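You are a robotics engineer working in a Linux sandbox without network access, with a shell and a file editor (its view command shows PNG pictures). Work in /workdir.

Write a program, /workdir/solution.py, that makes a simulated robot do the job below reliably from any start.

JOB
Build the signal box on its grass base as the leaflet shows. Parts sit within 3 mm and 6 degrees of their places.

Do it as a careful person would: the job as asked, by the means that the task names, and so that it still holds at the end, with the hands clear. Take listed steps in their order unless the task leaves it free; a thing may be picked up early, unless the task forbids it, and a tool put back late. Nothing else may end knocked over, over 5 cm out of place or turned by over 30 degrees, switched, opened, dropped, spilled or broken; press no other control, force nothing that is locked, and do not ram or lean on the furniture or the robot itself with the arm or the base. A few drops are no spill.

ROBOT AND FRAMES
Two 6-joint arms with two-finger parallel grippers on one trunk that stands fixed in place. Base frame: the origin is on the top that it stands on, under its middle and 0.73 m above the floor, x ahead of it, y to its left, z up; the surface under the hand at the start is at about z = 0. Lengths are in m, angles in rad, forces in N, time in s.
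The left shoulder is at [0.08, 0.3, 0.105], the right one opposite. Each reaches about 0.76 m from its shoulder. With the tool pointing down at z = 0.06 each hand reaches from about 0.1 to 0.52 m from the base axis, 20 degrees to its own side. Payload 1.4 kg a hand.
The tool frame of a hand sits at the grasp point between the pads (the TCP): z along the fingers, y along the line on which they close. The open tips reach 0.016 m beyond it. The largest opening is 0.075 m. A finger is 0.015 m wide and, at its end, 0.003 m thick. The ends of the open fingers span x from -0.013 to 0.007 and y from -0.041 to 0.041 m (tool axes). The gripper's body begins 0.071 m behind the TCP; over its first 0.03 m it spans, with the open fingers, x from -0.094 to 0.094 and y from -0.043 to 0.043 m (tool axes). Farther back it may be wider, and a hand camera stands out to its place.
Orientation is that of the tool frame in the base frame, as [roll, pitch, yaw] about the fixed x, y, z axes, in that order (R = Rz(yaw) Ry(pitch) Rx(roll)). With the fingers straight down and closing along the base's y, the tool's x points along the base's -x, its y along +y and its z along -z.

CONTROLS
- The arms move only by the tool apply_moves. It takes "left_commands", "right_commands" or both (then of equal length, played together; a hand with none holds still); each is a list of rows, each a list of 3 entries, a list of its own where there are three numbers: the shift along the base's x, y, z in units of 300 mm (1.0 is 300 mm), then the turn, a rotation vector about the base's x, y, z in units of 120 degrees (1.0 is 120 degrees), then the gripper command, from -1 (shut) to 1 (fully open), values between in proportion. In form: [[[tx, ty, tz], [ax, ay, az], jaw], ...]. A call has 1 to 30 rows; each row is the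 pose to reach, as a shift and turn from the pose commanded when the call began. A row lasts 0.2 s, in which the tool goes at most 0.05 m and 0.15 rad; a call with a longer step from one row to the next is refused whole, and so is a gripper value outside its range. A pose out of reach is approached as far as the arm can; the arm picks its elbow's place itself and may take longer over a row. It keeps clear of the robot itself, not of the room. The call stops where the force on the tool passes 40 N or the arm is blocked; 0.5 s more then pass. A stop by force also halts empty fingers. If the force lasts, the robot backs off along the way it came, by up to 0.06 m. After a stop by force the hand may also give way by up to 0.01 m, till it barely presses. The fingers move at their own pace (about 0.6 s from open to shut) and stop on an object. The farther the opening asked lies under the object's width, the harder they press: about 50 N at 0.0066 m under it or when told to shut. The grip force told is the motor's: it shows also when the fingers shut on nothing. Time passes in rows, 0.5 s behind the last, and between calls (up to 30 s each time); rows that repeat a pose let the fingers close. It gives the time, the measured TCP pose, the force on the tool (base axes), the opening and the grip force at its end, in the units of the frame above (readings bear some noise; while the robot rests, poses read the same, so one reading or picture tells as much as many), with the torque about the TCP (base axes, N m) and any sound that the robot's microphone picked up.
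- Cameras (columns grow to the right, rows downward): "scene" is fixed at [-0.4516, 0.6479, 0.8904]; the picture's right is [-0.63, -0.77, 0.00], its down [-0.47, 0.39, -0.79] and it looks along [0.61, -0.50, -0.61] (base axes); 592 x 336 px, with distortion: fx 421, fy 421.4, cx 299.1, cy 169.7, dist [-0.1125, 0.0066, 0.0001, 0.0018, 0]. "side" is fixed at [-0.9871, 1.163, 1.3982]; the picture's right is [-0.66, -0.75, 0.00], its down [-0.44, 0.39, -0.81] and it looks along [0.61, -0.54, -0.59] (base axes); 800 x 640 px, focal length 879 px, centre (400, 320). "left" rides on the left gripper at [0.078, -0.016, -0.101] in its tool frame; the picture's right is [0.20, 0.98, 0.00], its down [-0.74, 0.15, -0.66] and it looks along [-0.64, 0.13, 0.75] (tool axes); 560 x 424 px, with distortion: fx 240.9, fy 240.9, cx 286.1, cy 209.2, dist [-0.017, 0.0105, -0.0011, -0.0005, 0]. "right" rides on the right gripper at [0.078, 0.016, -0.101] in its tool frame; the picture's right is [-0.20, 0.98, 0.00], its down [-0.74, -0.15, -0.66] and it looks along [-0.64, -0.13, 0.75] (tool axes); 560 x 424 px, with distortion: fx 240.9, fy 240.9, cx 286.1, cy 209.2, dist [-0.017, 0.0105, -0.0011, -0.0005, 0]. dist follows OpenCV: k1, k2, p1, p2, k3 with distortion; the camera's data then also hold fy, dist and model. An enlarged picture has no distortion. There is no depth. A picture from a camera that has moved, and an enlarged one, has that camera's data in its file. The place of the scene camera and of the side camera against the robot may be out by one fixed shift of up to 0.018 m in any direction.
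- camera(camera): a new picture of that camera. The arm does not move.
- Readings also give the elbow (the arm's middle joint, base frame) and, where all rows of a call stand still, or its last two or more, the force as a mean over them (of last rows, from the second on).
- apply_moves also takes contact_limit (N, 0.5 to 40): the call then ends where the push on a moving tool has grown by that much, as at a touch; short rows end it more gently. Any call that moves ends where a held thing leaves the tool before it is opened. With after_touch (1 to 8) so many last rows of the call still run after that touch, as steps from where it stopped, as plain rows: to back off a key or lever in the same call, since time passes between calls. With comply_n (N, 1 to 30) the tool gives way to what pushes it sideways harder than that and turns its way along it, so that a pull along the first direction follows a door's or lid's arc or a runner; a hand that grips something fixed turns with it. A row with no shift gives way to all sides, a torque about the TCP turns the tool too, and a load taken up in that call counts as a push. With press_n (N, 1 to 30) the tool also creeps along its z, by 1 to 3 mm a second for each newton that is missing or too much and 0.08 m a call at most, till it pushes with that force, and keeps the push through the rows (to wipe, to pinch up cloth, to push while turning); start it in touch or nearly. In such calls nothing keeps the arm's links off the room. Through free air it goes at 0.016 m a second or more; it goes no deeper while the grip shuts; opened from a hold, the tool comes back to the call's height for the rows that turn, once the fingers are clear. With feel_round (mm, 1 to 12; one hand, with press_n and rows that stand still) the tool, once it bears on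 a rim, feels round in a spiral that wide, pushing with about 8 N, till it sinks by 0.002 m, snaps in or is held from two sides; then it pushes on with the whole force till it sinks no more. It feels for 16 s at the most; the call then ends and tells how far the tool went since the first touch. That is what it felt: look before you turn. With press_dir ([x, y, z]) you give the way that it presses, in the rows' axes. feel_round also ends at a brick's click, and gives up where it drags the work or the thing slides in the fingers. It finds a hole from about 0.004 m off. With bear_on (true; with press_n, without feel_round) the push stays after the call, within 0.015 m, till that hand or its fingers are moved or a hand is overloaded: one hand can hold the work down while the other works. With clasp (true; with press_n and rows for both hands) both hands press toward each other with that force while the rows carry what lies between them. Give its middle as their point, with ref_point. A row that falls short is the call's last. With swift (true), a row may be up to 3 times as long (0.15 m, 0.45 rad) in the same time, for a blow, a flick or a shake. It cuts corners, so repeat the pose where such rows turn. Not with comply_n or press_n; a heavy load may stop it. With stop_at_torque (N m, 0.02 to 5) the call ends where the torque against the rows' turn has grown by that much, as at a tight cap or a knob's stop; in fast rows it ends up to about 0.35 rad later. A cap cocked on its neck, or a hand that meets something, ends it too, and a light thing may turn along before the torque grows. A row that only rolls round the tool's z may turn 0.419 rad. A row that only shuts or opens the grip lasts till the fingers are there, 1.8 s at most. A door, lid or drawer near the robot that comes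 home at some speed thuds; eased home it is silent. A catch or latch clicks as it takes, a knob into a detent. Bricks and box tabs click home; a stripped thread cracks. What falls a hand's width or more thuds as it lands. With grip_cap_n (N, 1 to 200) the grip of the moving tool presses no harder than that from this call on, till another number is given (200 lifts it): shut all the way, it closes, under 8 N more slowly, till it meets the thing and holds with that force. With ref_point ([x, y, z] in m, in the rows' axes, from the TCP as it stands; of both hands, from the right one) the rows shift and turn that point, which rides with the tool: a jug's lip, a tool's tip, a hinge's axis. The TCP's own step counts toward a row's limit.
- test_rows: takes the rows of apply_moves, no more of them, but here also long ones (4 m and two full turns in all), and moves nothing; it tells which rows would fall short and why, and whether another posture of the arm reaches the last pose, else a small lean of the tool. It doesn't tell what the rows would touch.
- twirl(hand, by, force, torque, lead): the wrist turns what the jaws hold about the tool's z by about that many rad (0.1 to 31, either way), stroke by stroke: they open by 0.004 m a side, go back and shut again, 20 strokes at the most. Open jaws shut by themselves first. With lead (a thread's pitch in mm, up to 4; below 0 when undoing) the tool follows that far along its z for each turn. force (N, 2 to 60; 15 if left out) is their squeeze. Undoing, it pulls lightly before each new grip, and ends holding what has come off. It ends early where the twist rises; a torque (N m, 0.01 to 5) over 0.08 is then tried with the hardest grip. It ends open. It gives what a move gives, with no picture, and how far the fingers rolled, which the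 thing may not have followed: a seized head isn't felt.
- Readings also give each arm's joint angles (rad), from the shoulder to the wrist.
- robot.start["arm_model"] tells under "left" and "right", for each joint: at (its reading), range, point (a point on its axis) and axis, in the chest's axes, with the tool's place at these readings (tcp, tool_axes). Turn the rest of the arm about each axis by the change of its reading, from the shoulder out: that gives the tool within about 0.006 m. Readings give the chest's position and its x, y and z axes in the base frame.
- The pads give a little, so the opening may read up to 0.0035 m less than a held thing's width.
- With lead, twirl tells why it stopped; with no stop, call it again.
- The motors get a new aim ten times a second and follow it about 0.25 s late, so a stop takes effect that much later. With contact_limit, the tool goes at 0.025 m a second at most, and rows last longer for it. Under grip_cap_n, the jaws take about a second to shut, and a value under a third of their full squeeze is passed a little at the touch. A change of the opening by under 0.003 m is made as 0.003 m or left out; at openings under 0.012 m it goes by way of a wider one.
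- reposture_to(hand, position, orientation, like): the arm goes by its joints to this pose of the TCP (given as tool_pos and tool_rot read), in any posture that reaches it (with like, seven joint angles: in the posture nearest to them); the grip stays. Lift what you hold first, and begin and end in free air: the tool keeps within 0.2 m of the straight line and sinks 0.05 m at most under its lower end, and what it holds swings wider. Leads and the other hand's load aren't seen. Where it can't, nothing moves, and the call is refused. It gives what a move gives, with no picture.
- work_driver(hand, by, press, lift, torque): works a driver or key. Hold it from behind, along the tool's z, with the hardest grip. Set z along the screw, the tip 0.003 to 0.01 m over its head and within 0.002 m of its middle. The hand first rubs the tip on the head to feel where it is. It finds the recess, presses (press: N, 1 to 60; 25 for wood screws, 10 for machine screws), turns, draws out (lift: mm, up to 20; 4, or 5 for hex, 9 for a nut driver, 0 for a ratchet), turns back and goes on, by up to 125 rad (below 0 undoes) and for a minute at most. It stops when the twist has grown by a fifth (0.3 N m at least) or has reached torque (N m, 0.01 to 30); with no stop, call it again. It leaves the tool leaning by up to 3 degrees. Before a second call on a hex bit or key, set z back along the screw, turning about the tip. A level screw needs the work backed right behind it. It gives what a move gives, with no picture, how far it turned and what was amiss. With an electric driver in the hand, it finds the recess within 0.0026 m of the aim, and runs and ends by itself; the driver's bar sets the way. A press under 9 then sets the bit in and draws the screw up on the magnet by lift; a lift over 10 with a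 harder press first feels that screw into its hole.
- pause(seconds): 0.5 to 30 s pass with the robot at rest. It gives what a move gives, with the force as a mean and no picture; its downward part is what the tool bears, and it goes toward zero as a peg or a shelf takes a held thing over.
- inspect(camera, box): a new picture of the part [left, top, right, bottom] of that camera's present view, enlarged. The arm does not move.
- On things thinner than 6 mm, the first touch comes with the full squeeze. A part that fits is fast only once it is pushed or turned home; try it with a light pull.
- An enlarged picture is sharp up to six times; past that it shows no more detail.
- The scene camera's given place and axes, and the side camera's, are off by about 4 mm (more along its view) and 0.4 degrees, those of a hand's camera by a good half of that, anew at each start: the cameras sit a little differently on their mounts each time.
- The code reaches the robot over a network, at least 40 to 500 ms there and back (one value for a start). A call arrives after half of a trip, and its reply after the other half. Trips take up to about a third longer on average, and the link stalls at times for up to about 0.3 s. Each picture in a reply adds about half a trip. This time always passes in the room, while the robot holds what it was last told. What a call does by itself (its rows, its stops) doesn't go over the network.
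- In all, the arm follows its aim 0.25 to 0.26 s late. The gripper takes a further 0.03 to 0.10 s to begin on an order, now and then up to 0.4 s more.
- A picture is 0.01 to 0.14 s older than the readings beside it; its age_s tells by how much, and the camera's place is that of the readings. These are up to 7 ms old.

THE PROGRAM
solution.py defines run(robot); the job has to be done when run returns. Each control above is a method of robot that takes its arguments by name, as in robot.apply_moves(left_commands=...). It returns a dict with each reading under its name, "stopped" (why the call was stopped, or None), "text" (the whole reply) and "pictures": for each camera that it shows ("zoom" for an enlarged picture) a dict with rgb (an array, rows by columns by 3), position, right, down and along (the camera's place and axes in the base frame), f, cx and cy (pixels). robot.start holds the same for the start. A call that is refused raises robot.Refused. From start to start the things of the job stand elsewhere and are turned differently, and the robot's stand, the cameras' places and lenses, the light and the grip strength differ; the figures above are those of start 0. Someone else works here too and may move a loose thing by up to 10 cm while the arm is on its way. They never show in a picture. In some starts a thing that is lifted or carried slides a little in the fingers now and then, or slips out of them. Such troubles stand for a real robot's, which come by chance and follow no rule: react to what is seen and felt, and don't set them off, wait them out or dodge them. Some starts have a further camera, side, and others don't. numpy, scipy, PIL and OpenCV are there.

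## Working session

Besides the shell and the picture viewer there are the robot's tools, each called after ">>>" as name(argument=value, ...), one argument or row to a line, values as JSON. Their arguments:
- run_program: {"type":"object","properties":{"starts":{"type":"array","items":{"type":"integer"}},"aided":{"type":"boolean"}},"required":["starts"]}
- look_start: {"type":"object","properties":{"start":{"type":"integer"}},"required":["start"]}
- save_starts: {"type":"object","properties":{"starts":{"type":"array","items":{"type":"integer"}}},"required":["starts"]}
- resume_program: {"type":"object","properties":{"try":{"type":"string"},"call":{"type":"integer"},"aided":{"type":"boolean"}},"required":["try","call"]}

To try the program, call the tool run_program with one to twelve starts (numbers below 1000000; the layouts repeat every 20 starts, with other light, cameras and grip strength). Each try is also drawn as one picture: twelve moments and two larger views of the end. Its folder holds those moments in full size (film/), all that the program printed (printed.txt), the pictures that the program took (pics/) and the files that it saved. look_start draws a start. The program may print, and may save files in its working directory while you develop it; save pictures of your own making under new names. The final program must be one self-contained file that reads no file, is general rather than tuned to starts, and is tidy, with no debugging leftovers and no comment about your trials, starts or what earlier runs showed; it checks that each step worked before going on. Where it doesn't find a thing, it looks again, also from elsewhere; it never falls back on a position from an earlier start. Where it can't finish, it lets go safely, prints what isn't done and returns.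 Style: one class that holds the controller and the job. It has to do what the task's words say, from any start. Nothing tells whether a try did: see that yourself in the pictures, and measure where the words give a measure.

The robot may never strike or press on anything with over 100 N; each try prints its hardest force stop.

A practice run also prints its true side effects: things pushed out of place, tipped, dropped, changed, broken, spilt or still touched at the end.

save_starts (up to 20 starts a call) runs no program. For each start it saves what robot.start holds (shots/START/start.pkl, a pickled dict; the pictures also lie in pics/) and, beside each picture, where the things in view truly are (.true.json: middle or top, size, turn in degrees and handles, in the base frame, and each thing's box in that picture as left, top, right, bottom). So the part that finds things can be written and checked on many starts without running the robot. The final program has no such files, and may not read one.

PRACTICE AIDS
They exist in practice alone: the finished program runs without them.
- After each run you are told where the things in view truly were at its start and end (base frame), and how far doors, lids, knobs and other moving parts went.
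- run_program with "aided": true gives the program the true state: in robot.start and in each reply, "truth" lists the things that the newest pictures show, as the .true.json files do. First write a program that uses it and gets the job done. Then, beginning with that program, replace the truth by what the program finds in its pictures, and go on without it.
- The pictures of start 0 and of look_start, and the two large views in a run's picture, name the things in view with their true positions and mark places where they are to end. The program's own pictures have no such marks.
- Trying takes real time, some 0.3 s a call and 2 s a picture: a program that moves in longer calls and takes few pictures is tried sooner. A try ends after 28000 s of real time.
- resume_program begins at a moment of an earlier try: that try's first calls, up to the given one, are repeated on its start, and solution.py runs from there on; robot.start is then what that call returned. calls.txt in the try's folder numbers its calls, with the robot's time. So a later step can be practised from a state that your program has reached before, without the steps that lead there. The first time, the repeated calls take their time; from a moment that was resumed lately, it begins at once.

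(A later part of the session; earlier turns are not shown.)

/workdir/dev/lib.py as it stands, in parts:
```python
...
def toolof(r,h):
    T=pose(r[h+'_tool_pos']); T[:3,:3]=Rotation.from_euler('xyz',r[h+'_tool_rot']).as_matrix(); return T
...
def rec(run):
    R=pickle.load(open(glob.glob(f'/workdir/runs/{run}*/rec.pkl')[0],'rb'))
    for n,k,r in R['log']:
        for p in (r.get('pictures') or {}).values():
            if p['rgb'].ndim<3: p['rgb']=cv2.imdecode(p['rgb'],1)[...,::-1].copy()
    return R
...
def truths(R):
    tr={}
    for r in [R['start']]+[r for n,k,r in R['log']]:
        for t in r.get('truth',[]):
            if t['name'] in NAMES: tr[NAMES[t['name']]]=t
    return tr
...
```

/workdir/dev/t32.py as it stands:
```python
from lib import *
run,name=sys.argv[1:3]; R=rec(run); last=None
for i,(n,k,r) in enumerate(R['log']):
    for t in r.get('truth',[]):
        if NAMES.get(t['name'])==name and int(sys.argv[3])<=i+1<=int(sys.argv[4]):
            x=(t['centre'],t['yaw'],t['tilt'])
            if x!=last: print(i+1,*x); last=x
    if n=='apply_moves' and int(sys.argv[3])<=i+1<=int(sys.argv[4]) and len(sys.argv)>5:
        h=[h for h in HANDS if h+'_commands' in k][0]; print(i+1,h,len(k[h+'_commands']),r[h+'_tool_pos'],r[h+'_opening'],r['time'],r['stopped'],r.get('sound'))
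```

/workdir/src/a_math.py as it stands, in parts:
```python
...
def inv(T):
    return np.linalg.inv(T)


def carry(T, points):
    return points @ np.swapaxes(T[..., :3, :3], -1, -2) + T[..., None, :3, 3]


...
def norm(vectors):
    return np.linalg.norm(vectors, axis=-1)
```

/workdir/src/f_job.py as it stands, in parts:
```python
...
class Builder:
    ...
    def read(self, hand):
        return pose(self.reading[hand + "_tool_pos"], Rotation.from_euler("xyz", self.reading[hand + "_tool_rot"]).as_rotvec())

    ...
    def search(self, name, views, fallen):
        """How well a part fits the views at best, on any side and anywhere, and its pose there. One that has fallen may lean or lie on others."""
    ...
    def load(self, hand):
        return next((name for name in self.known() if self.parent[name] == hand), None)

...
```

>>> run_program(
  starts=[221,237,238,239,233,235],
  aided=true,
)

```text
start 221: the program ran to its end; ended at 2549 s after 2228 calls; force stops 0; side effects: none; picture: runs/040_start221/film.png
truly, at the start (base frame, m): signal box base middle [0.282, 0.075, 0.035], turned -5.0 degrees; brick staircase middle [0.354, -0.253, 0.047], turned -90.0 degrees; window wall middle [0.339, 0.437, 0.035], turned -90.0 degrees; long plain wall middle [0.392, 0.437, 0.035], turned -90.0 degrees; door wall middle [0.364, 0.343, 0.035], turned 0.0 degrees; short plain wall middle [0.364, 0.293, 0.035], turned 0.0 degrees; cabin floor middle [0.212, 0.427, 0.025], turned -87.0 degrees; lever frame middle [0.262, 0.307, 0.023], turned -96.0 degrees; iron stove middle [0.105, 0.356, 0.017], turned 1.0 degrees; glazed cabin middle [0.346, -0.106, 0.03], turned 141.0 degrees; slate roof middle [0.202, -0.089, 0.028], turned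 90.0 degrees; brick chimney middle [0.45, -0.269, 0.019], turned 180.0 degrees; water butt middle [0.138, -0.195, 0.021], turned 64.0 degrees; signal box roof board middle [0.284, -0.165, 0.013], turned -90.0 degrees; signal box wall board middle [0.284, 0.385, 0.013], turned -90.0 degrees; green plug middle [0.214, 0.854, 0.007], turned -90.0 degrees
truly, at the end (base frame, m): signal box base middle [0.282, 0.075, 0.035], turned -5.0 degrees; brick staircase middle [0.36, 0.058, 0.055], turned -5.0 degrees; window wall middle [0.28, 0.044, 0.043], turned 175.0 degrees; long plain wall middle [0.285, 0.106, 0.043], turned 174.0 degrees; door wall middle [0.228, 0.081, 0.043], turned -95.0 degrees; short plain wall middle [0.337, 0.07, 0.043], turned -96.0 degrees; cabin floor middle [0.283, 0.075, 0.082], turned -6.0 degrees; lever frame middle [0.273, 0.058, 0.093], turned 174.0 degrees; iron stove middle [0.32, 0.085, 0.095], turned -35.0 degrees; glazed cabin middle [0.283, 0.074, 0.096], turned -6.0 degrees; slate roof middle [0.284, 0.074, 0.133], turned -6.0 degrees; brick chimney middle [0.32, 0.07, 0.158], turned -96.0 degrees; water butt middle [0.198, 0.061, 0.029], turned -132.0 degrees; signal box wall board middle [0.284, 0.385, 0.013], turned -90.0 degrees; signal box roof board middle [0.284, -0.165, 0.013], turned -90.0 degrees; signal box leaflet middle [0.565, 0.139, 0.133], turned -92.0 degrees
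cpu 348 OK (2.8, 1, 0, 'chimney') ["the door wall doesn't go in", 'no way to take the stove to its place', 'no way to take the stove to its place', 'the fingers were held up on their way down to the stove', 'no way to take the stove to its place', 'the fingers were held up on their way down to the stove']

start 237: the program ran to its end; ended at 1744 s after 769 calls; force stops 0; side effects: none; picture: runs/040_start237/film.png
truly, at the start (base frame, m): signal box base middle [0.369, 0.175, 0.035], turned 178.0 degrees; brick staircase middle [0.41, -0.202, 0.047], turned -89.0 degrees; window wall middle [0.389, 0.49, 0.035], turned -93.0 degrees; long plain wall middle [0.442, 0.488, 0.035], turned -93.0 degrees; door wall middle [0.41, 0.395, 0.035], turned -3.0 degrees; short plain wall middle [0.408, 0.345, 0.035], turned -3.0 degrees; cabin floor middle [0.262, 0.486, 0.025], turned -90.0 degrees; lever frame middle [0.306, 0.364, 0.023], turned -99.0 degrees; iron stove middle [0.228, 0.366, 0.025], turned -93.0 degrees; glazed cabin middle [0.416, -0.003, 0.03], turned -7.0 degrees; slate roof middle [0.261, -0.135, 0.028], turned -109.0 degrees; brick chimney middle [0.425, -0.259, 0.007], turned -159.0 degrees; water butt middle [0.228, -0.29, 0.013], turned 170.0 degrees; signal box wall board middle [0.332, 0.441, 0.013], turned -93.0 degrees; signal box roof board middle [0.338, -0.115, 0.013], turned -89.0 degrees; signal box leaflet middle [0.622, 0.143, 0.133], turned -87.0 degrees
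truly, at the end (base frame, m): signal box base middle [0.369, 0.175, 0.035], turned 178.0 degrees; brick staircase middle [0.291, 0.187, 0.055], turned 178.0 degrees; window wall middle [0.371, 0.206, 0.043], turned 178.0 degrees; long plain wall middle [0.368, 0.144, 0.043], turned 178.0 degrees; door wall middle [0.424, 0.172, 0.043], turned -92.0 degrees; short plain wall middle [0.314, 0.177, 0.043], turned -92.0 degrees; cabin floor middle [0.369, 0.175, 0.082], turned 177.0 degrees; lever frame middle [0.378, 0.191, 0.093], turned 177.0 degrees; iron stove middle [0.333, 0.162, 0.095], turned 121.0 degrees; glazed cabin middle [0.37, 0.175, 0.096], turned 177.0 degrees; slate roof middle [0.369, 0.175, 0.133], turned 177.0 degrees; brick chimney middle [0.334, 0.177, 0.158], turned -93.0 degrees; water butt middle [0.453, 0.194, 0.029], turned 132.0 degrees; signal box wall board middle [0.332, 0.441, 0.013], turned -93.0 degrees; signal box roof board middle [0.338, -0.115, 0.013], turned -89.0 degrees
cpu 296 OK (1.4, 0, 0, 'stairs') ["the short wall doesn't go in", 'the roof has slipped out of the fingers']

start 238: the program ran to its end; ended at 2222 s after 1001 calls; force stops 0; side effects: none; picture: runs/040_start238/film.png
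truly, at the start (base frame, m): signal box base middle [0.239, 0.122, 0.035], turned -180.0 degrees; brick staircase middle [0.401, -0.244, 0.047], turned -89.0 degrees; window wall middle [0.389, 0.487, 0.035], turned -90.0 degrees; long plain wall middle [0.442, 0.487, 0.035], turned -90.0 degrees; door wall middle [0.414, 0.393, 0.035], turned 0.0 degrees; short plain wall middle [0.414, 0.343, 0.035], turned 0.0 degrees; cabin floor middle [0.262, 0.477, 0.025], turned -87.0 degrees; lever frame middle [0.312, 0.357, 0.023], turned -96.0 degrees; iron stove middle [0.132, 0.392, 0.017], turned -22.0 degrees; glazed cabin middle [0.405, -0.114, 0.03], turned -92.0 degrees; slate roof middle [0.271, -0.119, 0.028], turned -31.0 degrees; brick chimney middle [0.451, -0.207, 0.027], turned 61.0 degrees; water butt middle [0.107, -0.093, 0.013], turned -15.0 degrees; signal box roof board middle [0.33, -0.157, 0.013], turned -89.0 degrees; signal box wall board middle [0.334, 0.435, 0.013], turned -90.0 degrees; green plug middle [0.264, 0.904, 0.007], turned -90.0 degrees
truly, at the end (base frame, m): signal box base middle [0.237, 0.121, 0.035], turned -180.0 degrees; brick staircase middle [0.165, 0.128, 0.058], turned 167.0 degrees; window wall middle [0.389, 0.487, 0.035], turned -90.0 degrees; long plain wall middle [0.442, 0.487, 0.035], turned -90.0 degrees; door wall middle [0.414, 0.393, 0.035], turned 0.0 degrees; short plain wall middle [0.181, 0.12, 0.083], turned -82.0 degrees; cabin floor middle [0.262, 0.477, 0.025], turned -87.0 degrees; lever frame middle [0.312, 0.357, 0.023], turned -96.0 degrees; iron stove middle [0.132, 0.392, 0.017], turned -22.0 degrees; glazed cabin middle [0.405, -0.114, 0.03], turned -92.0 degrees; slate roof middle [0.271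, -0.119, 0.028], turned -31.0 degrees; brick chimney middle [0.451, -0.207, 0.027], turned 61.0 degrees; water butt middle [0.318, 0.144, 0.029], turned -75.0 degrees; signal box wall board middle [0.334, 0.435, 0.013], turned -90.0 degrees; signal box roof board middle [0.33, -0.157, 0.013], turned -89.0 degrees; signal box leaflet middle [0.611, 0.206, 0.133], turned -90.0 degrees
Not done (the short wall doesn't go in). Not in place: short wall, long wall, door wall, window wall, floor, stove, levers, cabin, roof, chimney.
cpu 281 BAD 11 [(8.5, 13, 24, 'stairs'), (40.0, 8, 44, 'short wall')] ["the short wall doesn't go in", "the short wall doesn't go in", "the short wall doesn't go in", "the short wall doesn't go in", "the short wall doesn't go in", "the short wall doesn't go in"]

start 239: the program ran to its end; ended at 1237 s after 540 calls; force stops 0; side effects: none; picture: runs/040_start239/film.png
truly, at the start (base frame, m): signal box base middle [0.316, 0.104, 0.035], turned -180.0 degrees; brick staircase middle [0.404, -0.253, 0.047], turned -90.0 degrees; window wall middle [0.389, 0.437, 0.035], turned -90.0 degrees; long plain wall middle [0.442, 0.437, 0.035], turned -90.0 degrees; door wall middle [0.414, 0.343, 0.035], turned 0.0 degrees; short plain wall middle [0.414, 0.293, 0.035], turned 0.0 degrees; cabin floor middle [0.262, 0.427, 0.025], turned -87.0 degrees; lever frame middle [0.312, 0.307, 0.023], turned -96.0 degrees; iron stove middle [0.3, 0.234, 0.017], turned 172.0 degrees; glazed cabin middle [0.409, -0.123, 0.03], turned -93.0 degrees; slate roof middle [0.274, -0.088, 0.028], turned 17.0 degrees; brick chimney middle [0.287, -0.246, 0.027], turned 34.0 degrees; water butt middle [0.126, -0.087, 0.013], turned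 -28.0 degrees; signal box wall board middle [0.334, 0.385, 0.013], turned -90.0 degrees; signal box roof board middle [0.334, -0.165, 0.013], turned -90.0 degrees; signal box leaflet middle [0.614, 0.182, 0.133], turned -90.0 degrees
truly, at the end (base frame, m): signal box base middle [0.316, 0.104, 0.035], turned -180.0 degrees; brick staircase middle [0.237, 0.112, 0.055], turned -180.0 degrees; window wall middle [0.316, 0.135, 0.043], turned -179.0 degrees; long plain wall middle [0.317, 0.073, 0.043], turned -180.0 degrees; door wall middle [0.371, 0.104, 0.043], turned -90.0 degrees; short plain wall middle [0.261, 0.104, 0.043], turned -90.0 degrees; cabin floor middle [0.316, 0.103, 0.082], turned -180.0 degrees; lever frame middle [0.324, 0.12, 0.093], turned 0.0 degrees; iron stove middle [0.28, 0.089, 0.095], turned -14.0 degrees; glazed cabin middle [0.317, 0.103, 0.096], turned -180.0 degrees; slate roof middle [0.317, 0.103, 0.133], turned -179.0 degrees; brick chimney middle [0.281, 0.103, 0.158], turned 91.0 degrees; water butt middle [0.399, 0.127, 0.029], turned 158.0 degrees; signal box wall board middle [0.334, 0.385, 0.013], turned -90.0 degrees; signal box roof board middle [0.334, -0.165, 0.013], turned -90.0 degrees; signal box leaflet middle [0.614, 0.182, 0.133], turned -90.0 degrees
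cpu 184 OK (1.4, 1, 0, 'roof') []

start 233: the program ran to its end; ended at 1635 s after 1207 calls; force stops 0; side effects: none; picture: runs/040_start233/film.png
truly, at the start (base frame, m): signal box base middle [0.354, 0.165, 0.035], turned -90.0 degrees; brick staircase middle [0.404, -0.203, 0.047], turned -90.0 degrees; window wall middle [0.384, 0.496, 0.035], turned -86.0 degrees; long plain wall middle [0.437, 0.499, 0.035], turned -86.0 degrees; door wall middle [0.415, 0.404, 0.035], turned 4.0 degrees; short plain wall middle [0.418, 0.354, 0.035], turned 4.0 degrees; cabin floor middle [0.258, 0.478, 0.025], turned -83.0 degrees; lever frame middle [0.316, 0.361, 0.023], turned -92.0 degrees; iron stove middle [0.238, 0.354, 0.025], turned -86.0 degrees; glazed cabin middle [0.43, -0.08, 0.03], turned 97.0 degrees; slate roof middle [0.28, -0.103, 0.028], turned 6.0 degrees; brick chimney middle [0.501, -0.183, 0.019], turned 98.0 degrees; water butt middle [0.124, -0.185, 0.013], turned 7.0 degrees; signal box wall board middle [0.333, 0.44, 0.013], turned -86.0 degrees; signal box roof board middle [0.334, -0.115, 0.013], turned -90.0 degrees; signal box leaflet middle [0.619, 0.127, 0.133], turned -92.0 degrees
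truly, at the end (base frame, m): signal box base middle [0.355, 0.165, 0.035], turned -90.0 degrees; brick staircase middle [0.346, 0.086, 0.055], turned -90.0 degrees; window wall middle [0.324, 0.165, 0.043], turned 90.0 degrees; long plain wall middle [0.386, 0.165, 0.043], turned 90.0 degrees; door wall middle [0.354, 0.22, 0.043], turned 0.0 degrees; short plain wall middle [0.355, 0.109, 0.043], turned 0.0 degrees; cabin floor middle [0.356, 0.165, 0.082], turned -90.0 degrees; lever frame middle [0.339, 0.173, 0.093], turned -90.0 degrees; iron stove middle [0.369, 0.13, 0.095], turned -45.0 degrees; glazed cabin middle [0.356, 0.166, 0.096], turned -90.0 degrees; slate roof middle [0.356, 0.166, 0.133], turned -90.0 degrees; brick chimney middle [0.357, 0.13, 0.158], turned -179.0 degrees; water butt middle [0.333, 0.247, 0.029], turned -56.0 degrees; signal box wall board middle [0.333, 0.44, 0.013], turned -86.0 degrees; signal box roof board middle [0.334, -0.115, 0.013], turned -90.0 degrees; signal box leaflet middle [0.619, 0.127, 0.133], turned -92.0 degrees
cpu 237 OK (2.2, 1, 0, 'chimney') ['the floor is not where it was']

start 235: the program ran to its end; ended at 1505 s after 785 calls; force stops 0; side effects: none; picture: runs/040_start235/film.png
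truly, at the start (base frame, m): signal box base middle [0.372, 0.066, 0.035], turned 81.0 degrees; brick staircase middle [0.401, -0.319, 0.047], turned -90.0 degrees; window wall middle [0.389, 0.387, 0.035], turned -90.0 degrees; long plain wall middle [0.442, 0.387, 0.035], turned -90.0 degrees; door wall middle [0.414, 0.293, 0.035], turned 0.0 degrees; short plain wall middle [0.414, 0.243, 0.035], turned 0.0 degrees; cabin floor middle [0.262, 0.377, 0.025], turned -87.0 degrees; lever frame middle [0.312, 0.257, 0.023], turned -96.0 degrees; iron stove middle [0.156, 0.271, 0.017], turned 0.0 degrees; glazed cabin middle [0.407, -0.189, 0.03], turned -93.0 degrees; slate roof middle [0.273, -0.163, 0.028], turned 58.0 degrees; brick chimney middle [0.495, -0.289, 0.019], turned 91.0 degrees; water butt middle [0.151, -0.224, 0.01], turned -89.0 degrees; signal box wall board middle [0.334, 0.335, 0.013], turned -90.0 degrees; signal box roof board middle [0.331, -0.231, 0.013], turned -90.0 degrees; signal box leaflet middle [0.61, 0.086, 0.133], turned -88.0 degrees
truly, at the end (base frame, m): signal box base middle [0.372, 0.066, 0.035], turned 81.0 degrees; brick staircase middle [0.393, 0.143, 0.055], turned 81.0 degrees; window wall middle [0.403, 0.061, 0.043], turned -99.0 degrees; long plain wall middle [0.341, 0.07, 0.043], turned -99.0 degrees; door wall middle [0.364, 0.011, 0.043], turned -9.0 degrees; short plain wall middle [0.381, 0.12, 0.043], turned -9.0 degrees; cabin floor middle [0.372, 0.066, 0.082], turned 81.0 degrees; lever frame middle [0.387, 0.055, 0.093], turned -99.0 degrees; iron stove middle [0.364, 0.103, 0.095], turned 40.0 degrees; glazed cabin middle [0.372, 0.066, 0.096], turned 81.0 degrees; slate roof middle [0.372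, 0.067, 0.133], turned 81.0 degrees; brick chimney middle [0.378, 0.102, 0.158], turned 81.0 degrees; water butt middle [0.382, -0.019, 0.029], turned 156.0 degrees; signal box wall board middle [0.334, 0.335, 0.013], turned -90.0 degrees; signal box roof board middle [0.331, -0.231, 0.013], turned -90.0 degrees; signal box leaflet middle [0.61, 0.086, 0.133], turned -88.0 degrees
cpu 231 OK (1.0, 0, 0, 'stove') ['the cabin is not where it was']
```

```bash
cd /workdir; awk '/> fit short wall/,/> fit long/' runs/040_start238/log.txt | grep -v "search\|panel\|study\|settle\|> " | cut -c1-125 | head -64
```

```text
170 plan short wall left cost 1.6 seat [2. 0. 52.] dir [-0.13 0. -0.99] w 0.005 1.2s
179 reach z 65.8 [0.1 0. -0.] F [0.1 0.1 0.8] op 19.2
180 reach z 60.8 [0. -0.4 -0.7] F [-0.3 -1.2 1.1] op 19.2
182 plan short wall left cost 1.5 seat [2. 0. 51.] dir [-0.13 0.01 -0.99] w 0.005 0.0s
185 obs l wide base butt stairs(MISS) short cabin roof
186 obs l zoom base butt stairs(MISS) short cabin roof
189 obs r zoom base stairs(MISS) short
190 obs l zoom base butt stairs(MISS) short cabin roof
190 rel Pbo Pbo [0.7 3. 75.9] [0.6 0.5 0.4] err [0.1 0. 0.9] tilt 1
193 obs r zoom base stairs(MISS) short stove
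194 obs l zoom base stairs(MISS) short cabin roof
194 rel Pbo Pbo [-0.9 -0.9 56.3] [-0. -0.1 -0.1] err [-0.4 0.9 0.3] tilt 1
198 reach z 112.3 [0.9 -1. -1.2] F [-0.6 -0.6 -0.2] op 4.1
199 reach z 96.3 [0.6 -0.7 -1.2] F [-0.1 0.6 0.3] op 4.1
200 reach z 80.3 [0.7 -0.6 9.6] F [0.2 1.5 0.6] op 4.1 stopped in row 8 (left hand): the force
202 obs l zoom base stairs(MISS) short cabin
202 rel Pbo Pbo [-1. -0.2 17.6] [0.3 -0.8 0.1] err [0.1 1.4 -3.4] tilt 1
203 reach z 75.0 [2. -1.4 13.8] F [0.4 2. 2.9] op 4.1 stopped in row 6 (left hand): the force
205 obs l zoom base stairs(MISS) short cabin
205 rel Pbo Pbo [-0.9 -0.9 16.3] [0.1 -0.2 0.4] err [-0.5 2. -4.7] tilt 1
206 reach z 73.8 [2. -1.5 14.8] F [0.6 1.4 2.8] op 4.1 stopped in row 6 (left hand): the force
208 obs l zoom base stairs(MISS) short cabin
208 rel Pbo Pbo [-1.2 -0.7 16.] [0.1 -0.1 0.5] err [-0.3 2.2 -4.] tilt 1
209 reach z 73.6 [1. -1. 14.8] F [-0.3 -0.2 4.8] op 4.1 stopped in row 6 (left hand): the force
211 obs l zoom base stairs(MISS) short cabin
211 rel Pbo Pbo [-1.5 -1. 15.8] [0. 0.5 0.7] err [-0.5 2.2 -4.2] tilt 1
212 reach z 73.7 [1.2 -1. 14.7] F [0.1 1.7 3.4] op 4.1 stopped in row 5 (left hand): the force
214 obs l zoom base stairs(MISS) short cabin
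214 rel Pbo Pbo [-1.7 -0.7 15.6] [-0.1 0.7 0.7] err [-0.2 2.4 -4.4] tilt 1
215 reach z 73.7 [1.2 -1.2 14.9] F [0.5 0.2 2.6] op 4.1 stopped in row 6 (left hand): the force
217 obs l zoom base stairs(MISS) short cabin
217 rel Pbo Pbo [-1.9 -0.6 15.8] [-0. 0.7 0.6] err [-0.2 2.6 -4.2] tilt 1
217 !! the short wall doesn't go in
218 plan short wall left cost 21.8 seat [5. 1. 56.] dir [-0.14 -0.02 -0.99] w 0.005 0.3s
222 obs l wide base butt stairs(MISS) short cabin roof
223 obs l zoom base butt stairs(MISS) short cabin roof
226 obs r zoom base stairs(MISS) short stove
227 obs l zoom base butt stairs(MISS) short cabin roof
227 rel Pbo Pbo [-0.5 2.7 75.6] [0.4 -0.4 -0.1] err [-0.1 2.6 -3.4] tilt 1
231 obs l zoom base stairs(MISS) short cabin roof
231 rel Pbo Pbo [1.7 0.2 63.4] [-0.4 1.3 0.3] err [-0.1 -0.3 1.4] tilt 1
232 plan short wall left cost 22.4 seat [2. 0. 50.] dir [-0.13 -0. -0.99] w 0.005 0.3s
235 obs l wide base butt stairs(MISS) short cabin roof
236 obs l zoom base butt stairs(MISS) short cabin roof
239 obs r zoom base stairs(MISS) short
240 obs l zoom base butt stairs(MISS) short cabin roof
240 rel Pbo Pbo [2.1 3. 74.8] [0.3 0.1 -0.5] err [0.3 -0.1 1.8] tilt 1
244 obs r zoom base stairs(MISS) short
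245 obs l zoom base stairs(MISS) short cabin roof
245 rel Pbo Pbo [-1. 0. 57.9] [-0. 0.1 -0.1] err [0.5 -0. 1.9] tilt 1
250 reach z 106.3 [0.8 -0.7 -0.4] F [0.3 -0.8 1.] op 4.1
251 reach z 90.9 [-0. -0.5 0.5] F [1.1 -0.3 0.7] op 4.1
252 reach z 76.7 [0.5 0. 13.] F [-0.6 1.5 1.4] op 4.1 stopped in row 6 (left hand): the force
254 obs l zoom base stairs(MISS) short cabin
254 rel bo Pbo [0.4 0. 22.7] [-0.3 0.2 -0.] err [0.6 -0.5 1.7] tilt 1
255 reach z 74.4 [1.1 1. 14.7] F [-0.5 1.6 4.] op 4.1 stopped in row 5 (left hand): the force
257 obs l zoom base stairs(MISS) short cabin
257 rel bo Pbo [0.8 -0.6 22.4] [-0.4 0.4 0.3] err [0.1 0. 2.4] tilt 0
258 reach z 74.1 [0.8 0.6 14.1] F [0.7 1.6 4.3] op 4.1 stopped in row 6 (left hand): the force
260 obs l zoom base stairs(MISS) short cabin
260 rel bo Pbo [0.6 -0.6 21.6] [-0.6 0.5 0.2] err [0.1 0.1 1.6] tilt 0
261 reach z 73.5 [1.4 1.3 14.5] F [-0.3 1.7 4.1] op 4.1 stopped in row 6 (left hand): the force
263 obs l zoom base stairs(MISS) short cabin
263 rel bo Pbo [0.5 -0.8 21.6] [-0.4 0.7 0.4] err [-0.2 0.1 1.6] tilt 0
```

```bash
cd /workdir; awk '/> fit short wall/,/> fit long/' runs/040_start237/log.txt | grep -v "search\|panel\|study\|settle\|> " | cut -c1-125 | head -40;  echo; awk '/> fit door wall/,/> fit window/' runs/040_start221/log.txt | grep -v "search\|panel\|study\|settle\|> " | cut -c1-125 | head -40
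```

```text
204 plan short wall left cost 2.1 seat [14. 0. 52.] dir [-0.13 0. -0.99] w 0.005 1.2s
213 reach z 65.4 [1.1 -0. 1.2] F [-0.5 0.5 0.] op 19.5
214 reach z 60.4 [-0.3 0.2 0.7] F [0.2 0.3 0.7] op 19.5
216 plan short wall left cost 2.0 seat [15. -0. 52.] dir [-0.13 -0. -0.99] w 0.005 0.0s
223 rel Pbo Pbo [6. -0.6 76.2] [-0.9 -2.1 0.4] err [0.1 -1. 3.2] tilt 4
227 rel Pbo Pbo [-0.6 -0.3 57.5] [0.1 0.4 -0.2] err [0.1 -1.6 3.5] tilt 1
232 reach z 110.9 [0.6 0.6 14.2] F [-0.7 0.5 0.2] op 3.8 stopped in row 4 (left hand): the force
233 FEEL [-1.29 1.33 -48.91] None time: 562.1 left_tool_pos: [0.3122, 0.1917, 0.0744] left_tool_rot: [-3.124, 0.187, 1.585] l
234 reach z 65.0 [-0.2 1.9 7.] F [-1.2 0.8 3.9] op 3.8 stopped in row 6 (left hand): the force
236 rel bo Pbo [1.5 0. 4.3] [-0.1 0.5 0.4] err [0.5 -1.7 4.3] tilt 1
237 reach z 64.9 [-0.2 2. 6.8] F [-2.3 -0.4 2.7] op 3.8 stopped in row 5 (left hand): the force
239 rel bo Pbo [1.5 0. 4.] [-0.2 0.6 0.4] err [0.5 -1.7 4.] tilt 1
240 reach z 64.9 [-0.4 1.1 6.8] F [-0.7 0.7 4.4] op 3.8 stopped in row 6 (left hand): the force
242 rel bo Pbo [1.1 0.1 3.9] [-0. 0.2 0.1] err [0.5 -1.1 3.9] tilt 1
243 reach z 64.9 [-0.8 0.9 6.8] F [-1.4 2. 1.1] op 3.8 stopped in row 5 (left hand): the force
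245 rel bo bo [1.1 0.2 3.7] [-0.1 -0.1 -0.] err [0.6 -1. 3.7] tilt 1
246 reach z 65.0 [-0.5 1.8 6.7] F [-1.5 0.1 3.8] op 3.8 stopped in row 5 (left hand): the force
248 rel bo Pbo [1.6 -0.3 3.7] [-0.3 0.2 0.1] err [0.3 -1.6 3.7] tilt 1
249 reach z 65.0 [-0.5 1.2 6.5] F [-1.3 0.6 3.7] op 3.8 stopped in row 5 (left hand): the force
251 rel bo bo [1.4 0. 3.8] [-0.2 -0.1 -0.1] err [0.6 -1.3 3.8] tilt 1
251 !! the short wall doesn't go in
252 plan short wall left cost 20.7 seat [13. -1. 52.] dir [-0.15 0. -0.99] w 0.005 0.3s
261 rel Pbo Pbo [-0.5 0.4 72.1] [-0.1 0.8 -0.4] err [0.9 -0.8 1.1] tilt 1
265 rel Pbo Pbo [-0.1 -0.4 58.2] [-0.1 -0.3 -0.3] err [0.1 -0.7 1.2] tilt 2
266 reach z 114.4 [0. 0.4 -0.8] F [0.6 -0.1 -0.5] op 3.8
267 reach z 98.6 [0.2 0.7 2.4] F [0.3 -0.8 0.4] op 3.8
268 reach z 86.1 [-0.3 0. 2.6] F [-1.7 2.2 -2.6] op 3.8 stopped in row 11 (left hand): the force
270 rel Pbo Pbo [0.1 -0.1 17.2] [-0.1 -0.2 -0.] err [0.4 0.1 0.2] tilt 2
271 reach z 73.7 [-0.8 0.6 3.2] F [-1.5 2.5 5.2] op 3.8
272 reach z 68.3 [-1. 0.5 2.4] F [-0.7 1.6 13.3] op 3.8
274 rel Pbo bo [0. -0.2 -0.4] [-0. 0.1 0.2] err [0.2 0. -0.4] tilt 1
278 rel Pbo Pbo [-1.5 -1.9 -3.8] [-1.6 0.6 0.2] err [-0.7 1.3 -3.8] tilt 0
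278 plan short wall left cost 3.9 seat [14. 0. 52.] dir [-0.13 0. -0.99] w 0.005 2.1s
287 reach z 69.0 [0.1 0.1 -0.8] F [0.4 -0.7 1.] op 10.9
288 reach z 64.0 [1. 0.5 0.1] F [0.4 0.6 0.7] op 10.9
290 plan short wall left cost 2.0 seat [15. 0. 52.] dir [-0.13 -0. -0.99] w 0.005 0.0s
297 rel Pbo Pbo [-0. 0. 77.6] [-0. 1.3 0.2] err [0.4 0.5 -1.4] tilt 1
301 rel Pbo Pbo [0.5 0. 57.8] [0. 0. -0.3] err [0.4 1.5 -1.2] tilt 2
302 reach z 109.2 [-0.1 1.2 8.7] F [-1.4 0.2 0.4] op 4.2 stopped in row 8 (left hand): the force
303 FEEL [-0.98 -0.47 -0.61] None time: 702.9 left_tool_pos: [0.3114, 0.1909, 0.115] left_tool_rot: [3.131, 0.115, 1.58] left

347 plan door wall left cost 0.3 seat [-2. 0. 52.] dir [0.13 0. -0.99] w 0.005 0.4s
357 reach z 65.7 [0.7 -0.4 1.5] F [0. 0.3 0.6] op 19.2
358 reach z 60.7 [0.6 -0.7 0.2] F [-0.8 0.5 0.1] op 19.2
360 plan door wall left cost 0.2 seat [-2. -1. 52.] dir [0.13 -0. -0.99] w 0.005 0.0s
366 rel Pbo Pbo [-0.8 -4.3 73.9] [0.3 -0.2 0.3] err [-0.6 0. 2.9] tilt 1
370 rel Pbo Pbo [-0.5 0. 55.9] [-0.3 0.3 -0.1] err [-1. 0.1 2.9] tilt 1
375 reach z 112.7 [0.5 0.9 -0.8] F [0.4 -0.9 0.3] op 3.9
376 reach z 97.0 [-0.6 0.2 -0.] F [0.2 -0.8 0.5] op 3.9
377 reach z 82.1 [-0.6 0.4 0.4] F [0.1 0.2 -0.5] op 3.9
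378 reach z 67.6 [-0.1 0.5 4.5] F [-1. 1.4 0.6] op 3.9 stopped in row 11 (left hand): the force
380 rel bo Pbo [-0.7 -0.2 2.4] [-0. 0.3 0.3] err [-0.4 0.4 2.4] tilt 1
381 reach z 66.3 [0.2 1.2 5.7] F [-1.3 0.9 3.] op 3.9 stopped in row 5 (left hand): the force
383 rel bo Pbo [-1. 0.2 2.5] [-0. 0. 0.4] err [-0.1 0.8 2.5] tilt 1
384 reach z 66.3 [-0.6 0.3 5.6] F [-0.5 1.1 2.] op 3.9 stopped in row 5 (left hand): the force
386 rel bo Pbo [-0.2 -0.5 2.3] [-0.2 -0. 0.2] err [-1.6 -0. 2.3] tilt 1
387 reach z 66.3 [0. 0.7 5.6] F [-0.8 0.8 1.3] op 3.9 stopped in row 5 (left hand): the force
389 rel bo Pbo [-0.7 0.2 2.5] [-0.1 -0.1 -0.1] err [-1. 0.5 2.5] tilt 1
390 reach z 66.3 [0.3 1. 5.7] F [-0.5 0.3 4.3] op 3.9 stopped in row 6 (left hand): the force
392 rel bo Pbo [-0.9 0.3 2.5] [-0.2 -0.1 -0.] err [-0.9 0.7 2.5] tilt 1
393 reach z 66.3 [0.1 0.9 5.6] F [-1.4 0.1 3.] op 3.9 stopped in row 5 (left hand): the force
395 rel bo Pbo [-0.7 0.2 2.4] [-0.2 -0.1 -0.] err [-0.9 0.5 2.4] tilt 1
395 !! the door wall doesn't go in
396 plan door wall left cost 20.4 seat [-1. 0. 53.] dir [0.12 -0.01 -0.99] w 0.005 0.3s
404 rel Pbo Pbo [1.7 1.3 74.4] [-0.1 -0.3 -0.1] err [-1.1 0.1 2.4] tilt 0
408 rel Pbo Pbo [-0.4 -0.5 57.9] [-0. 0.4 -0.2] err [-0.7 0.1 1.9] tilt 1
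409 reach z 112.8 [0.3 0.3 -0.4] F [1.8 -0.7 0.2] op 3.9
410 reach z 97.4 [-0.3 0.3 1.6] F [0.6 -0.7 0.4] op 3.9
411 reach z 84.1 [-0.5 -0.1 0.1] F [-0.4 0.2 0.1] op 3.9
412 reach z 69.2 [-0.2 0.5 3.1] F [-1.3 0.5 3.6] op 3.9 stopped in row 12 (left hand): the force
414 rel Pbo Pbo [-0.2 -0.1 1.7] [-0.1 -0. 0.3] err [-1.2 -0.1 1.7] tilt 1
418 rel Pbo Pbo [-0.5 -0.1 0.9] [-0.2 0.2 0.1] err [-1.1 -0.9 0.9] tilt 0
```

```bash
cd /workdir; awk '/> fit stairs/,/> fit short/' runs/040_start238/log.txt | cut -c1-125 | head -34; cd dev; python3 t32.py 040_start238 stairs 150 200 v 2>&1 | head -30
```

```text
111 > fit stairs
111 > plan stairs
111 plan stairs right cost 3.0 spot [0. 22. 49.] dir [0. 0.26 -0.97] w 0.022 1.2s
111 > pick stairs
118 settle 2 0.7
120 reach z 61.5 [0.1 0.1 -0.3] F [-0.5 -0.3 0.1] op 36.0
121 reach z 56.5 [-0.2 0.1 0.1] F [-0.4 0.9 -0.6] op 36.0
123 > plan stairs
123 plan stairs right cost 2.3 spot [-1. 22. 48.] dir [-0. 0.26 -0.97] w 0.022 0.5s
123 > put stairs
129 rel Pbo Pbo [-4.3 102.5 55.6] [0.2 0.9 85.2] err [0.9 0.8 1.6] tilt 1
132 settle 3 1.4
134 rel Pbo Pbo [-2.8 102.6 -12.4] [0.1 -0.2 84.4] err [-0.2 1.5 1.6] tilt 0
135 reach z 46.2 [-0.1 -0.5 4.5] F [-0.9 -1.1 -0.3] op 21.5 stopped in row 4 (right hand): the force
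137 rel Pbo Pbo [-2.4 103.5 -14.8] [-0.2 -0.2 84.4] err [0.1 1.5 1.2] tilt 0
141 rel Pbo Pbo [-2. 103. -14.6] [-0.3 -0.2 84.5] err [0.5 1.1 1.4] tilt 0
141 > plan stairs
141 plan stairs right cost 0.1 seat [0. 18. 49.] dir [0. -0.13 -0.99] w 0.022 0.1s
141 > pick stairs
148 settle 1 0.5
150 reach z 55.4 [-0. 0.3 0.4] F [0.2 -0.2 0.5] op 36.4
151 reach z 50.4 [-0.4 -0.7 -0.] F [-1.3 -0.2 0.4] op 36.4
153 > plan stairs
153 plan stairs right cost 0.1 seat [0. 16. 48.] dir [0. -0.13 -0.99] w 0.022 0.0s
153 > put stairs
158 rel - Pbo [2.4 1.3 73.7] [-0.6 -0.4 -0.1] err [-0.2 1.7 2.6] tilt 0
161 settle 3 0.7
163 rel - Pbo [0.4 0.3 9.2] [0.1 -0. -0.1] err [1. 1.2 2.2] tilt 1
164 reach z 61.6 [-0.5 -0.8 4.9] F [0.5 0. 0.] op 21.3 stopped in row 10 (right hand): the forc
166 rel - Pbo [0.6 0.4 2.1] [-0.1 0.1 -0.1] err [0.4 1.4 2.1] tilt 0
170 rel - Pbo [0.5 -0.3 2.2] [-0.7 -0.2 0.1] err [1. 1.2 2.2] tilt 0
170 > fit short wall
150 [0.162, 0.029, 0.039] -95.0 0
150 right 9 [0.1779, 0.0296, 0.0581] 0.0364 385.4 None None
151 right 4 [0.1775, 0.0286, 0.0527] 0.0364 387.0 None None
152 [0.162, 0.028, 0.039] -95.0 0
152 right 3 [0.1767, 0.0291, 0.0522] 0.0213 388.6 None None
153 [0.163, 0.03, 0.074] -95.0 0
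153 right 11 [0.1778, 0.0313, 0.0881] 0.0213 391.6 None None
154 [0.157, 0.131, 0.127] -180.0 0
154 right 26 [0.1589, 0.1158, 0.1419] 0.0213 397.6 None None
155 [0.157, 0.13, 0.126] -180.0 0
156 [0.157, 0.131, 0.126] -180.0 0
159 [0.159, 0.13, 0.059] -180.0 2
159 right 27 [0.1598, 0.1158, 0.0756] 0.0213 406.5 None None
160 [0.16, 0.132, 0.059] -180.0 1
160 right 12 [0.1618, 0.118, 0.0757] 0.0213 409.6 None None
161 [0.16, 0.132, 0.062] -180.0 1
161 right 12 [0.1606, 0.1183, 0.0782] 0.0213 412.8 None None
164 [0.159, 0.132, 0.055] -180.0 0
164 right 12 [0.16, 0.1179, 0.071] 0.0213 416.6 stopped in row 10 (right hand): the force on the tool changed by as much as was asked; the commanded pose now lies on the row's line, as far along as the tool got None
167 [0.16, 0.132, 0.055] -180.0 0
167 right 3 [0.1599, 0.119, 0.0713] 0.0314 419.0 None None
168 right 8 [0.1608, 0.1211, 0.096] 0.0314 421.4 None None
171 [0.166, 0.131, 0.057] 170.0 21
171 right 30 [0.3105, -0.2762, 0.2314] 0.0314 431.2 None None
172 right 1 [0.3105, -0.2762, 0.2313] 0.0314 432.2 None None
173 left 15 [0.4101, 0.3455, 0.1292] 0.0453 436.0 None None
176 left 3 [0.4098, 0.3457, 0.129] 0.0192 438.8 None None
177 left 20 [0.4128, 0.3438, 0.0844] 0.0192 443.6 None None
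179 left 9 [0.4123, 0.3433, 0.0637] 0.0192 446.7 None None
180 left 4 [0.4122, 0.3429, 0.058] 0.0192 448.3 None None
```

```bash
cd /workdir/dev; ls ../runs/040_start237/ck2*.pkl | tr '\n' ' '; python3 rm.py 040_start237 216 236 222 226 2>&1 | grep -v "^    \(base\|long\|chim\|roof\|floor\|stairs\|window\|stove\|lev\|cabin\|door\|butt\)" | cut -c1-150 | tail -30
```

```text
../runs/040_start237/ck204.pkl ../runs/040_start237/ck216.pkl ../runs/040_start237/ck252.pkl ../runs/040_start237/ck278.pkl ../runs/040_start237/ck290.pkl 218 left None q [-0.46  0.02  1.47  1.59 -0.14  1.1 ]
    short wall True ['0.83/37'] step [ 2.  -0.1 -0.8] [-0.2 -1.3 -0.2]  held err [0.9 0.6 2.9]
219 left [183, 0, 560, 285] q [-0.46  0.02  1.47  1.59 -0.14  1.1 ]
    short wall True ['0.84/59'] step [ 0.4 -0.1 -0.1] [-0.1 -0.3  0.1]  held err [0.9 0.2 2.8]
222 right [118, 60, 299, 197] q [ 0.41  0.34  1.84 -0.32  1.28  1.71]
    short wall True ['0.90/99'] step [0.3 0.  0.9] [-0.   0.4 -0.2]  held err [ 0.3 -0.9  3.3]
223 left [127, 39, 456, 287] q [-0.46  0.03  1.47  1.59 -0.14  1.1 ]
    short wall True ['0.88/68'] step [ 0.1  0.  -0. ] [-0.  -0.1  0. ]  held err [ 0.1 -1.1  3.4]
226 right [118, 70, 285, 197] q [ 0.41  0.34  1.84 -0.32  1.28  1.71]
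    short wall True ['0.82/56'] step [0.1 0.  0.1] [ 0.  -0.  -0.1]  held err [ 0.  -2.2  3.3]
227 left [124, 34, 460, 288] q [-0.44  0.03  1.54  1.51 -0.18  1.12]
    short wall True ['0.86/65'] step [ 0. -0. -0.] [-0. -0.  0.]  held err [ 0.  -1.7  3.5]
235 right [117, 93, 255, 197] q [ 0.41  0.34  1.84 -0.32  1.28  1.71]
236 left [144, 65, 439, 288] q [-0.44  0.05  1.74  1.29 -0.18  1.12]
```

View /workdir/pics/a.png

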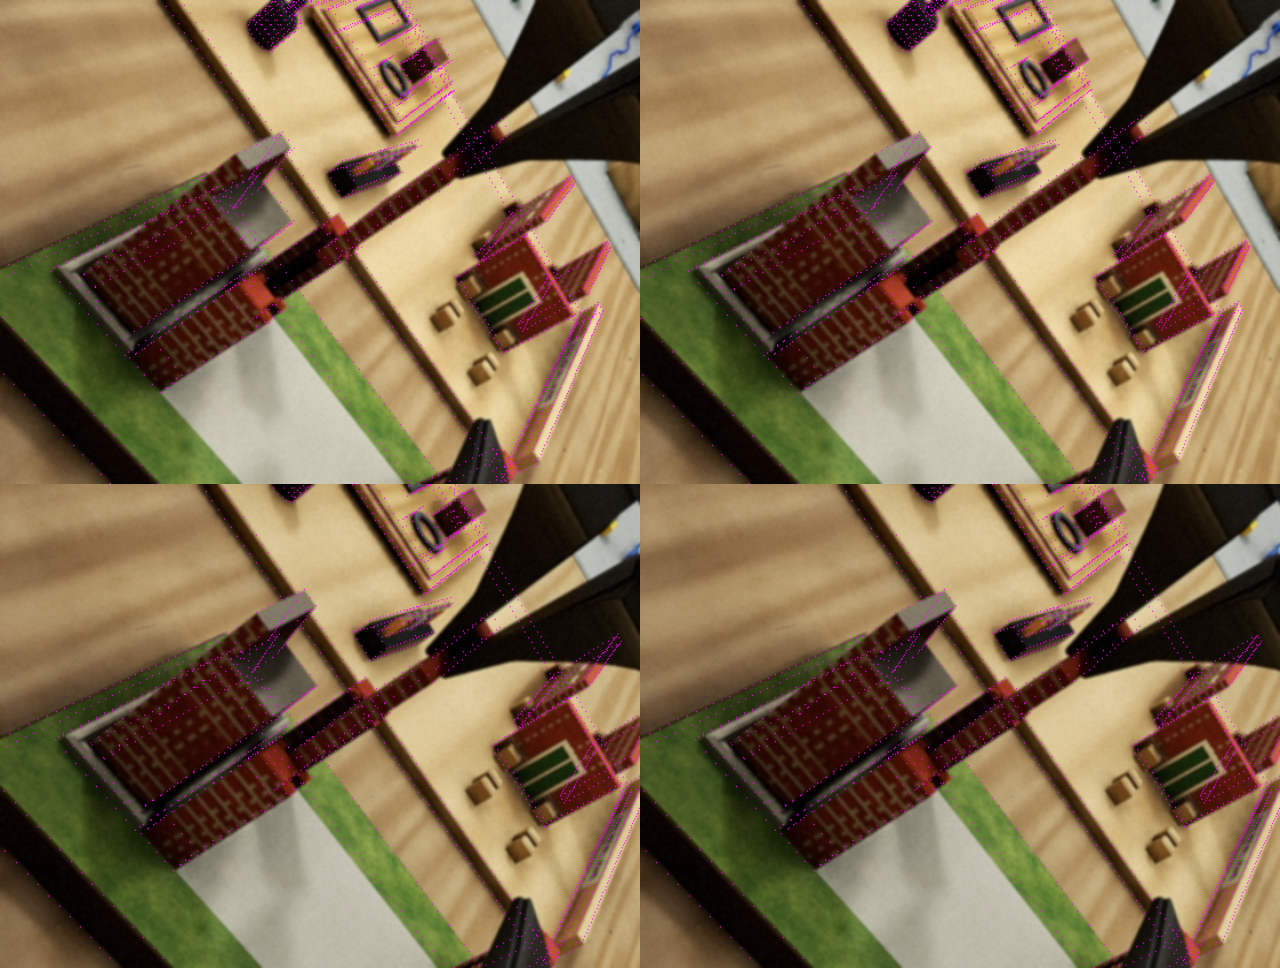

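```bash
cd /workdir/dev; cat > t75.py <<'EOF'
from lib import *
import re,collections
for d in sorted(glob.glob('/workdir/runs/03[789]*')+glob.glob('/workdir/runs/04*')):
    top={}
    for f in glob.glob(d+'/ck*.pkl'):
        ck=pickle.load(open(f,'rb'))
        if 'undone' not in ck: continue
        for n,m in ck['misses'].items():
            if n not in ck['undone'] and m>top.get(n,(1,))[0]: top[n]=(m,ck['undone'][0][:5])
    print(d[-3:],top)
EOF
python3 t75.py
```

```text
201 {}
209 {}
212 {}
213 {}
215 {}
220 {'butt': (4, 'floor'), 'levers': (4, 'chimn')}
222 {'levers': (4, 'chimn'), 'butt': (2, 'floor')}
223 {'stove': (3, 'roof')}
224 {'short wall': (2, 'lever'), 'butt': (2, 'door ')}
225 {'long wall': (3, 'chimn')}
226 {'long wall': (4, 'chimn')}
227 {}
228 {}
230 {'levers': (8, 'chimn')}
231 {}
234 {'levers': (7, 'chimn')}
236 {}
221 {}
233 {'butt': (2, 'door '), 'levers': (4, 'chimn')}
235 {'long wall': (3, 'chimn'), 'levers': (2, 'chimn'), 'butt': (2, 'door ')}
237 {}
238 {'stairs': (272, 'short')}
239 {'stove': (3, 'chimn'), 'levers': (2, 'chimn')}
```

```bash
cd /workdir/dev; cat > t76.py <<'EOF'
from lib import *
import re
rows=[]
for d in sorted(glob.glob('/workdir/runs/03[56789]*')+glob.glob('/workdir/runs/04*')):
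    if not os.path.exists(d+'/rec.pkl') or '238' in d: continue
    R=pickle.load(open(d+'/rec.pkl','rb')); L=open(d+'/log.txt').read().split('\n'); tr=truths(R) if 0 else None
    for i,l in enumerate(L):
        m=re.match(r'(\d+) > put (.*wall)',l)
        if not m or 'seat' not in L[i-1]: continue
        name=m.group(2); hand='left' if ' left ' in L[i-1] else 'right'; blk=[]
        for x in L[i+1:]:
            if ' > ' in x: break
            blk.append(x)
        rel=[x for x in blk if ' rel ' in x and 'err' in x]
        if len(rel)<3: continue
        c=int(rel[1].split()[0]); e=[float(v) for v in re.search(r'err \[(.*?)\]',rel[1]).group(1).split()]
        n,k,r=R['log'][c-2]
        if n!='inspect' or k['camera']==hand: continue
        cam=np.array(r['pictures']['zoom']['position']); T=toolof(r if hand+'_tool_pos' in r else [x[2] for x in R['log'][:c] if x[0]=='apply_moves'][-1],hand)
        s=carry(inv(T),cam[None])[0]-(0,0,.03); 
        if name in('short wall','door wall'): e=[e[1],e[0],e[2]]
        rows.append((abs(s[1])/norm(s),*e,sum('FEEL' in x for x in blk)>0))
    del R
a=np.array(rows)
for lo,hi in ((0,.1),(.1,.25),(.25,.45),(.45,.65),(.65,1)):
    b=a[(a[:,0]>=lo)&(a[:,0]<hi)]
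    if len(b): print(lo,hi,len(b),'rms',np.sqrt((b[:,1:4]**2).mean(0)),'max',np.abs(b[:,1:4]).max(0),'feel',b[:,4].mean().round(2))
EOF
python3 t76.py 2>&1 | tail
```

```text
0 0.1 3 rms [1.27 0.62 2.71] max [1.6 1.  3.5] feel 0.67
0.1 0.25 3 rms [0.87 0.47 1.47] max [1.2 0.8 2.1] feel 0.0
0.25 0.45 20 rms [0.54 0.61 1.23] max [1.2 1.3 2.3] feel 0.2
0.45 0.65 28 rms [0.6  0.53 1.28] max [1.3 1.3 2.4] feel 0.07
0.65 1 77 rms [0.7  0.53 1.38] max [1.8 1.3 3.6] feel 0.06
```

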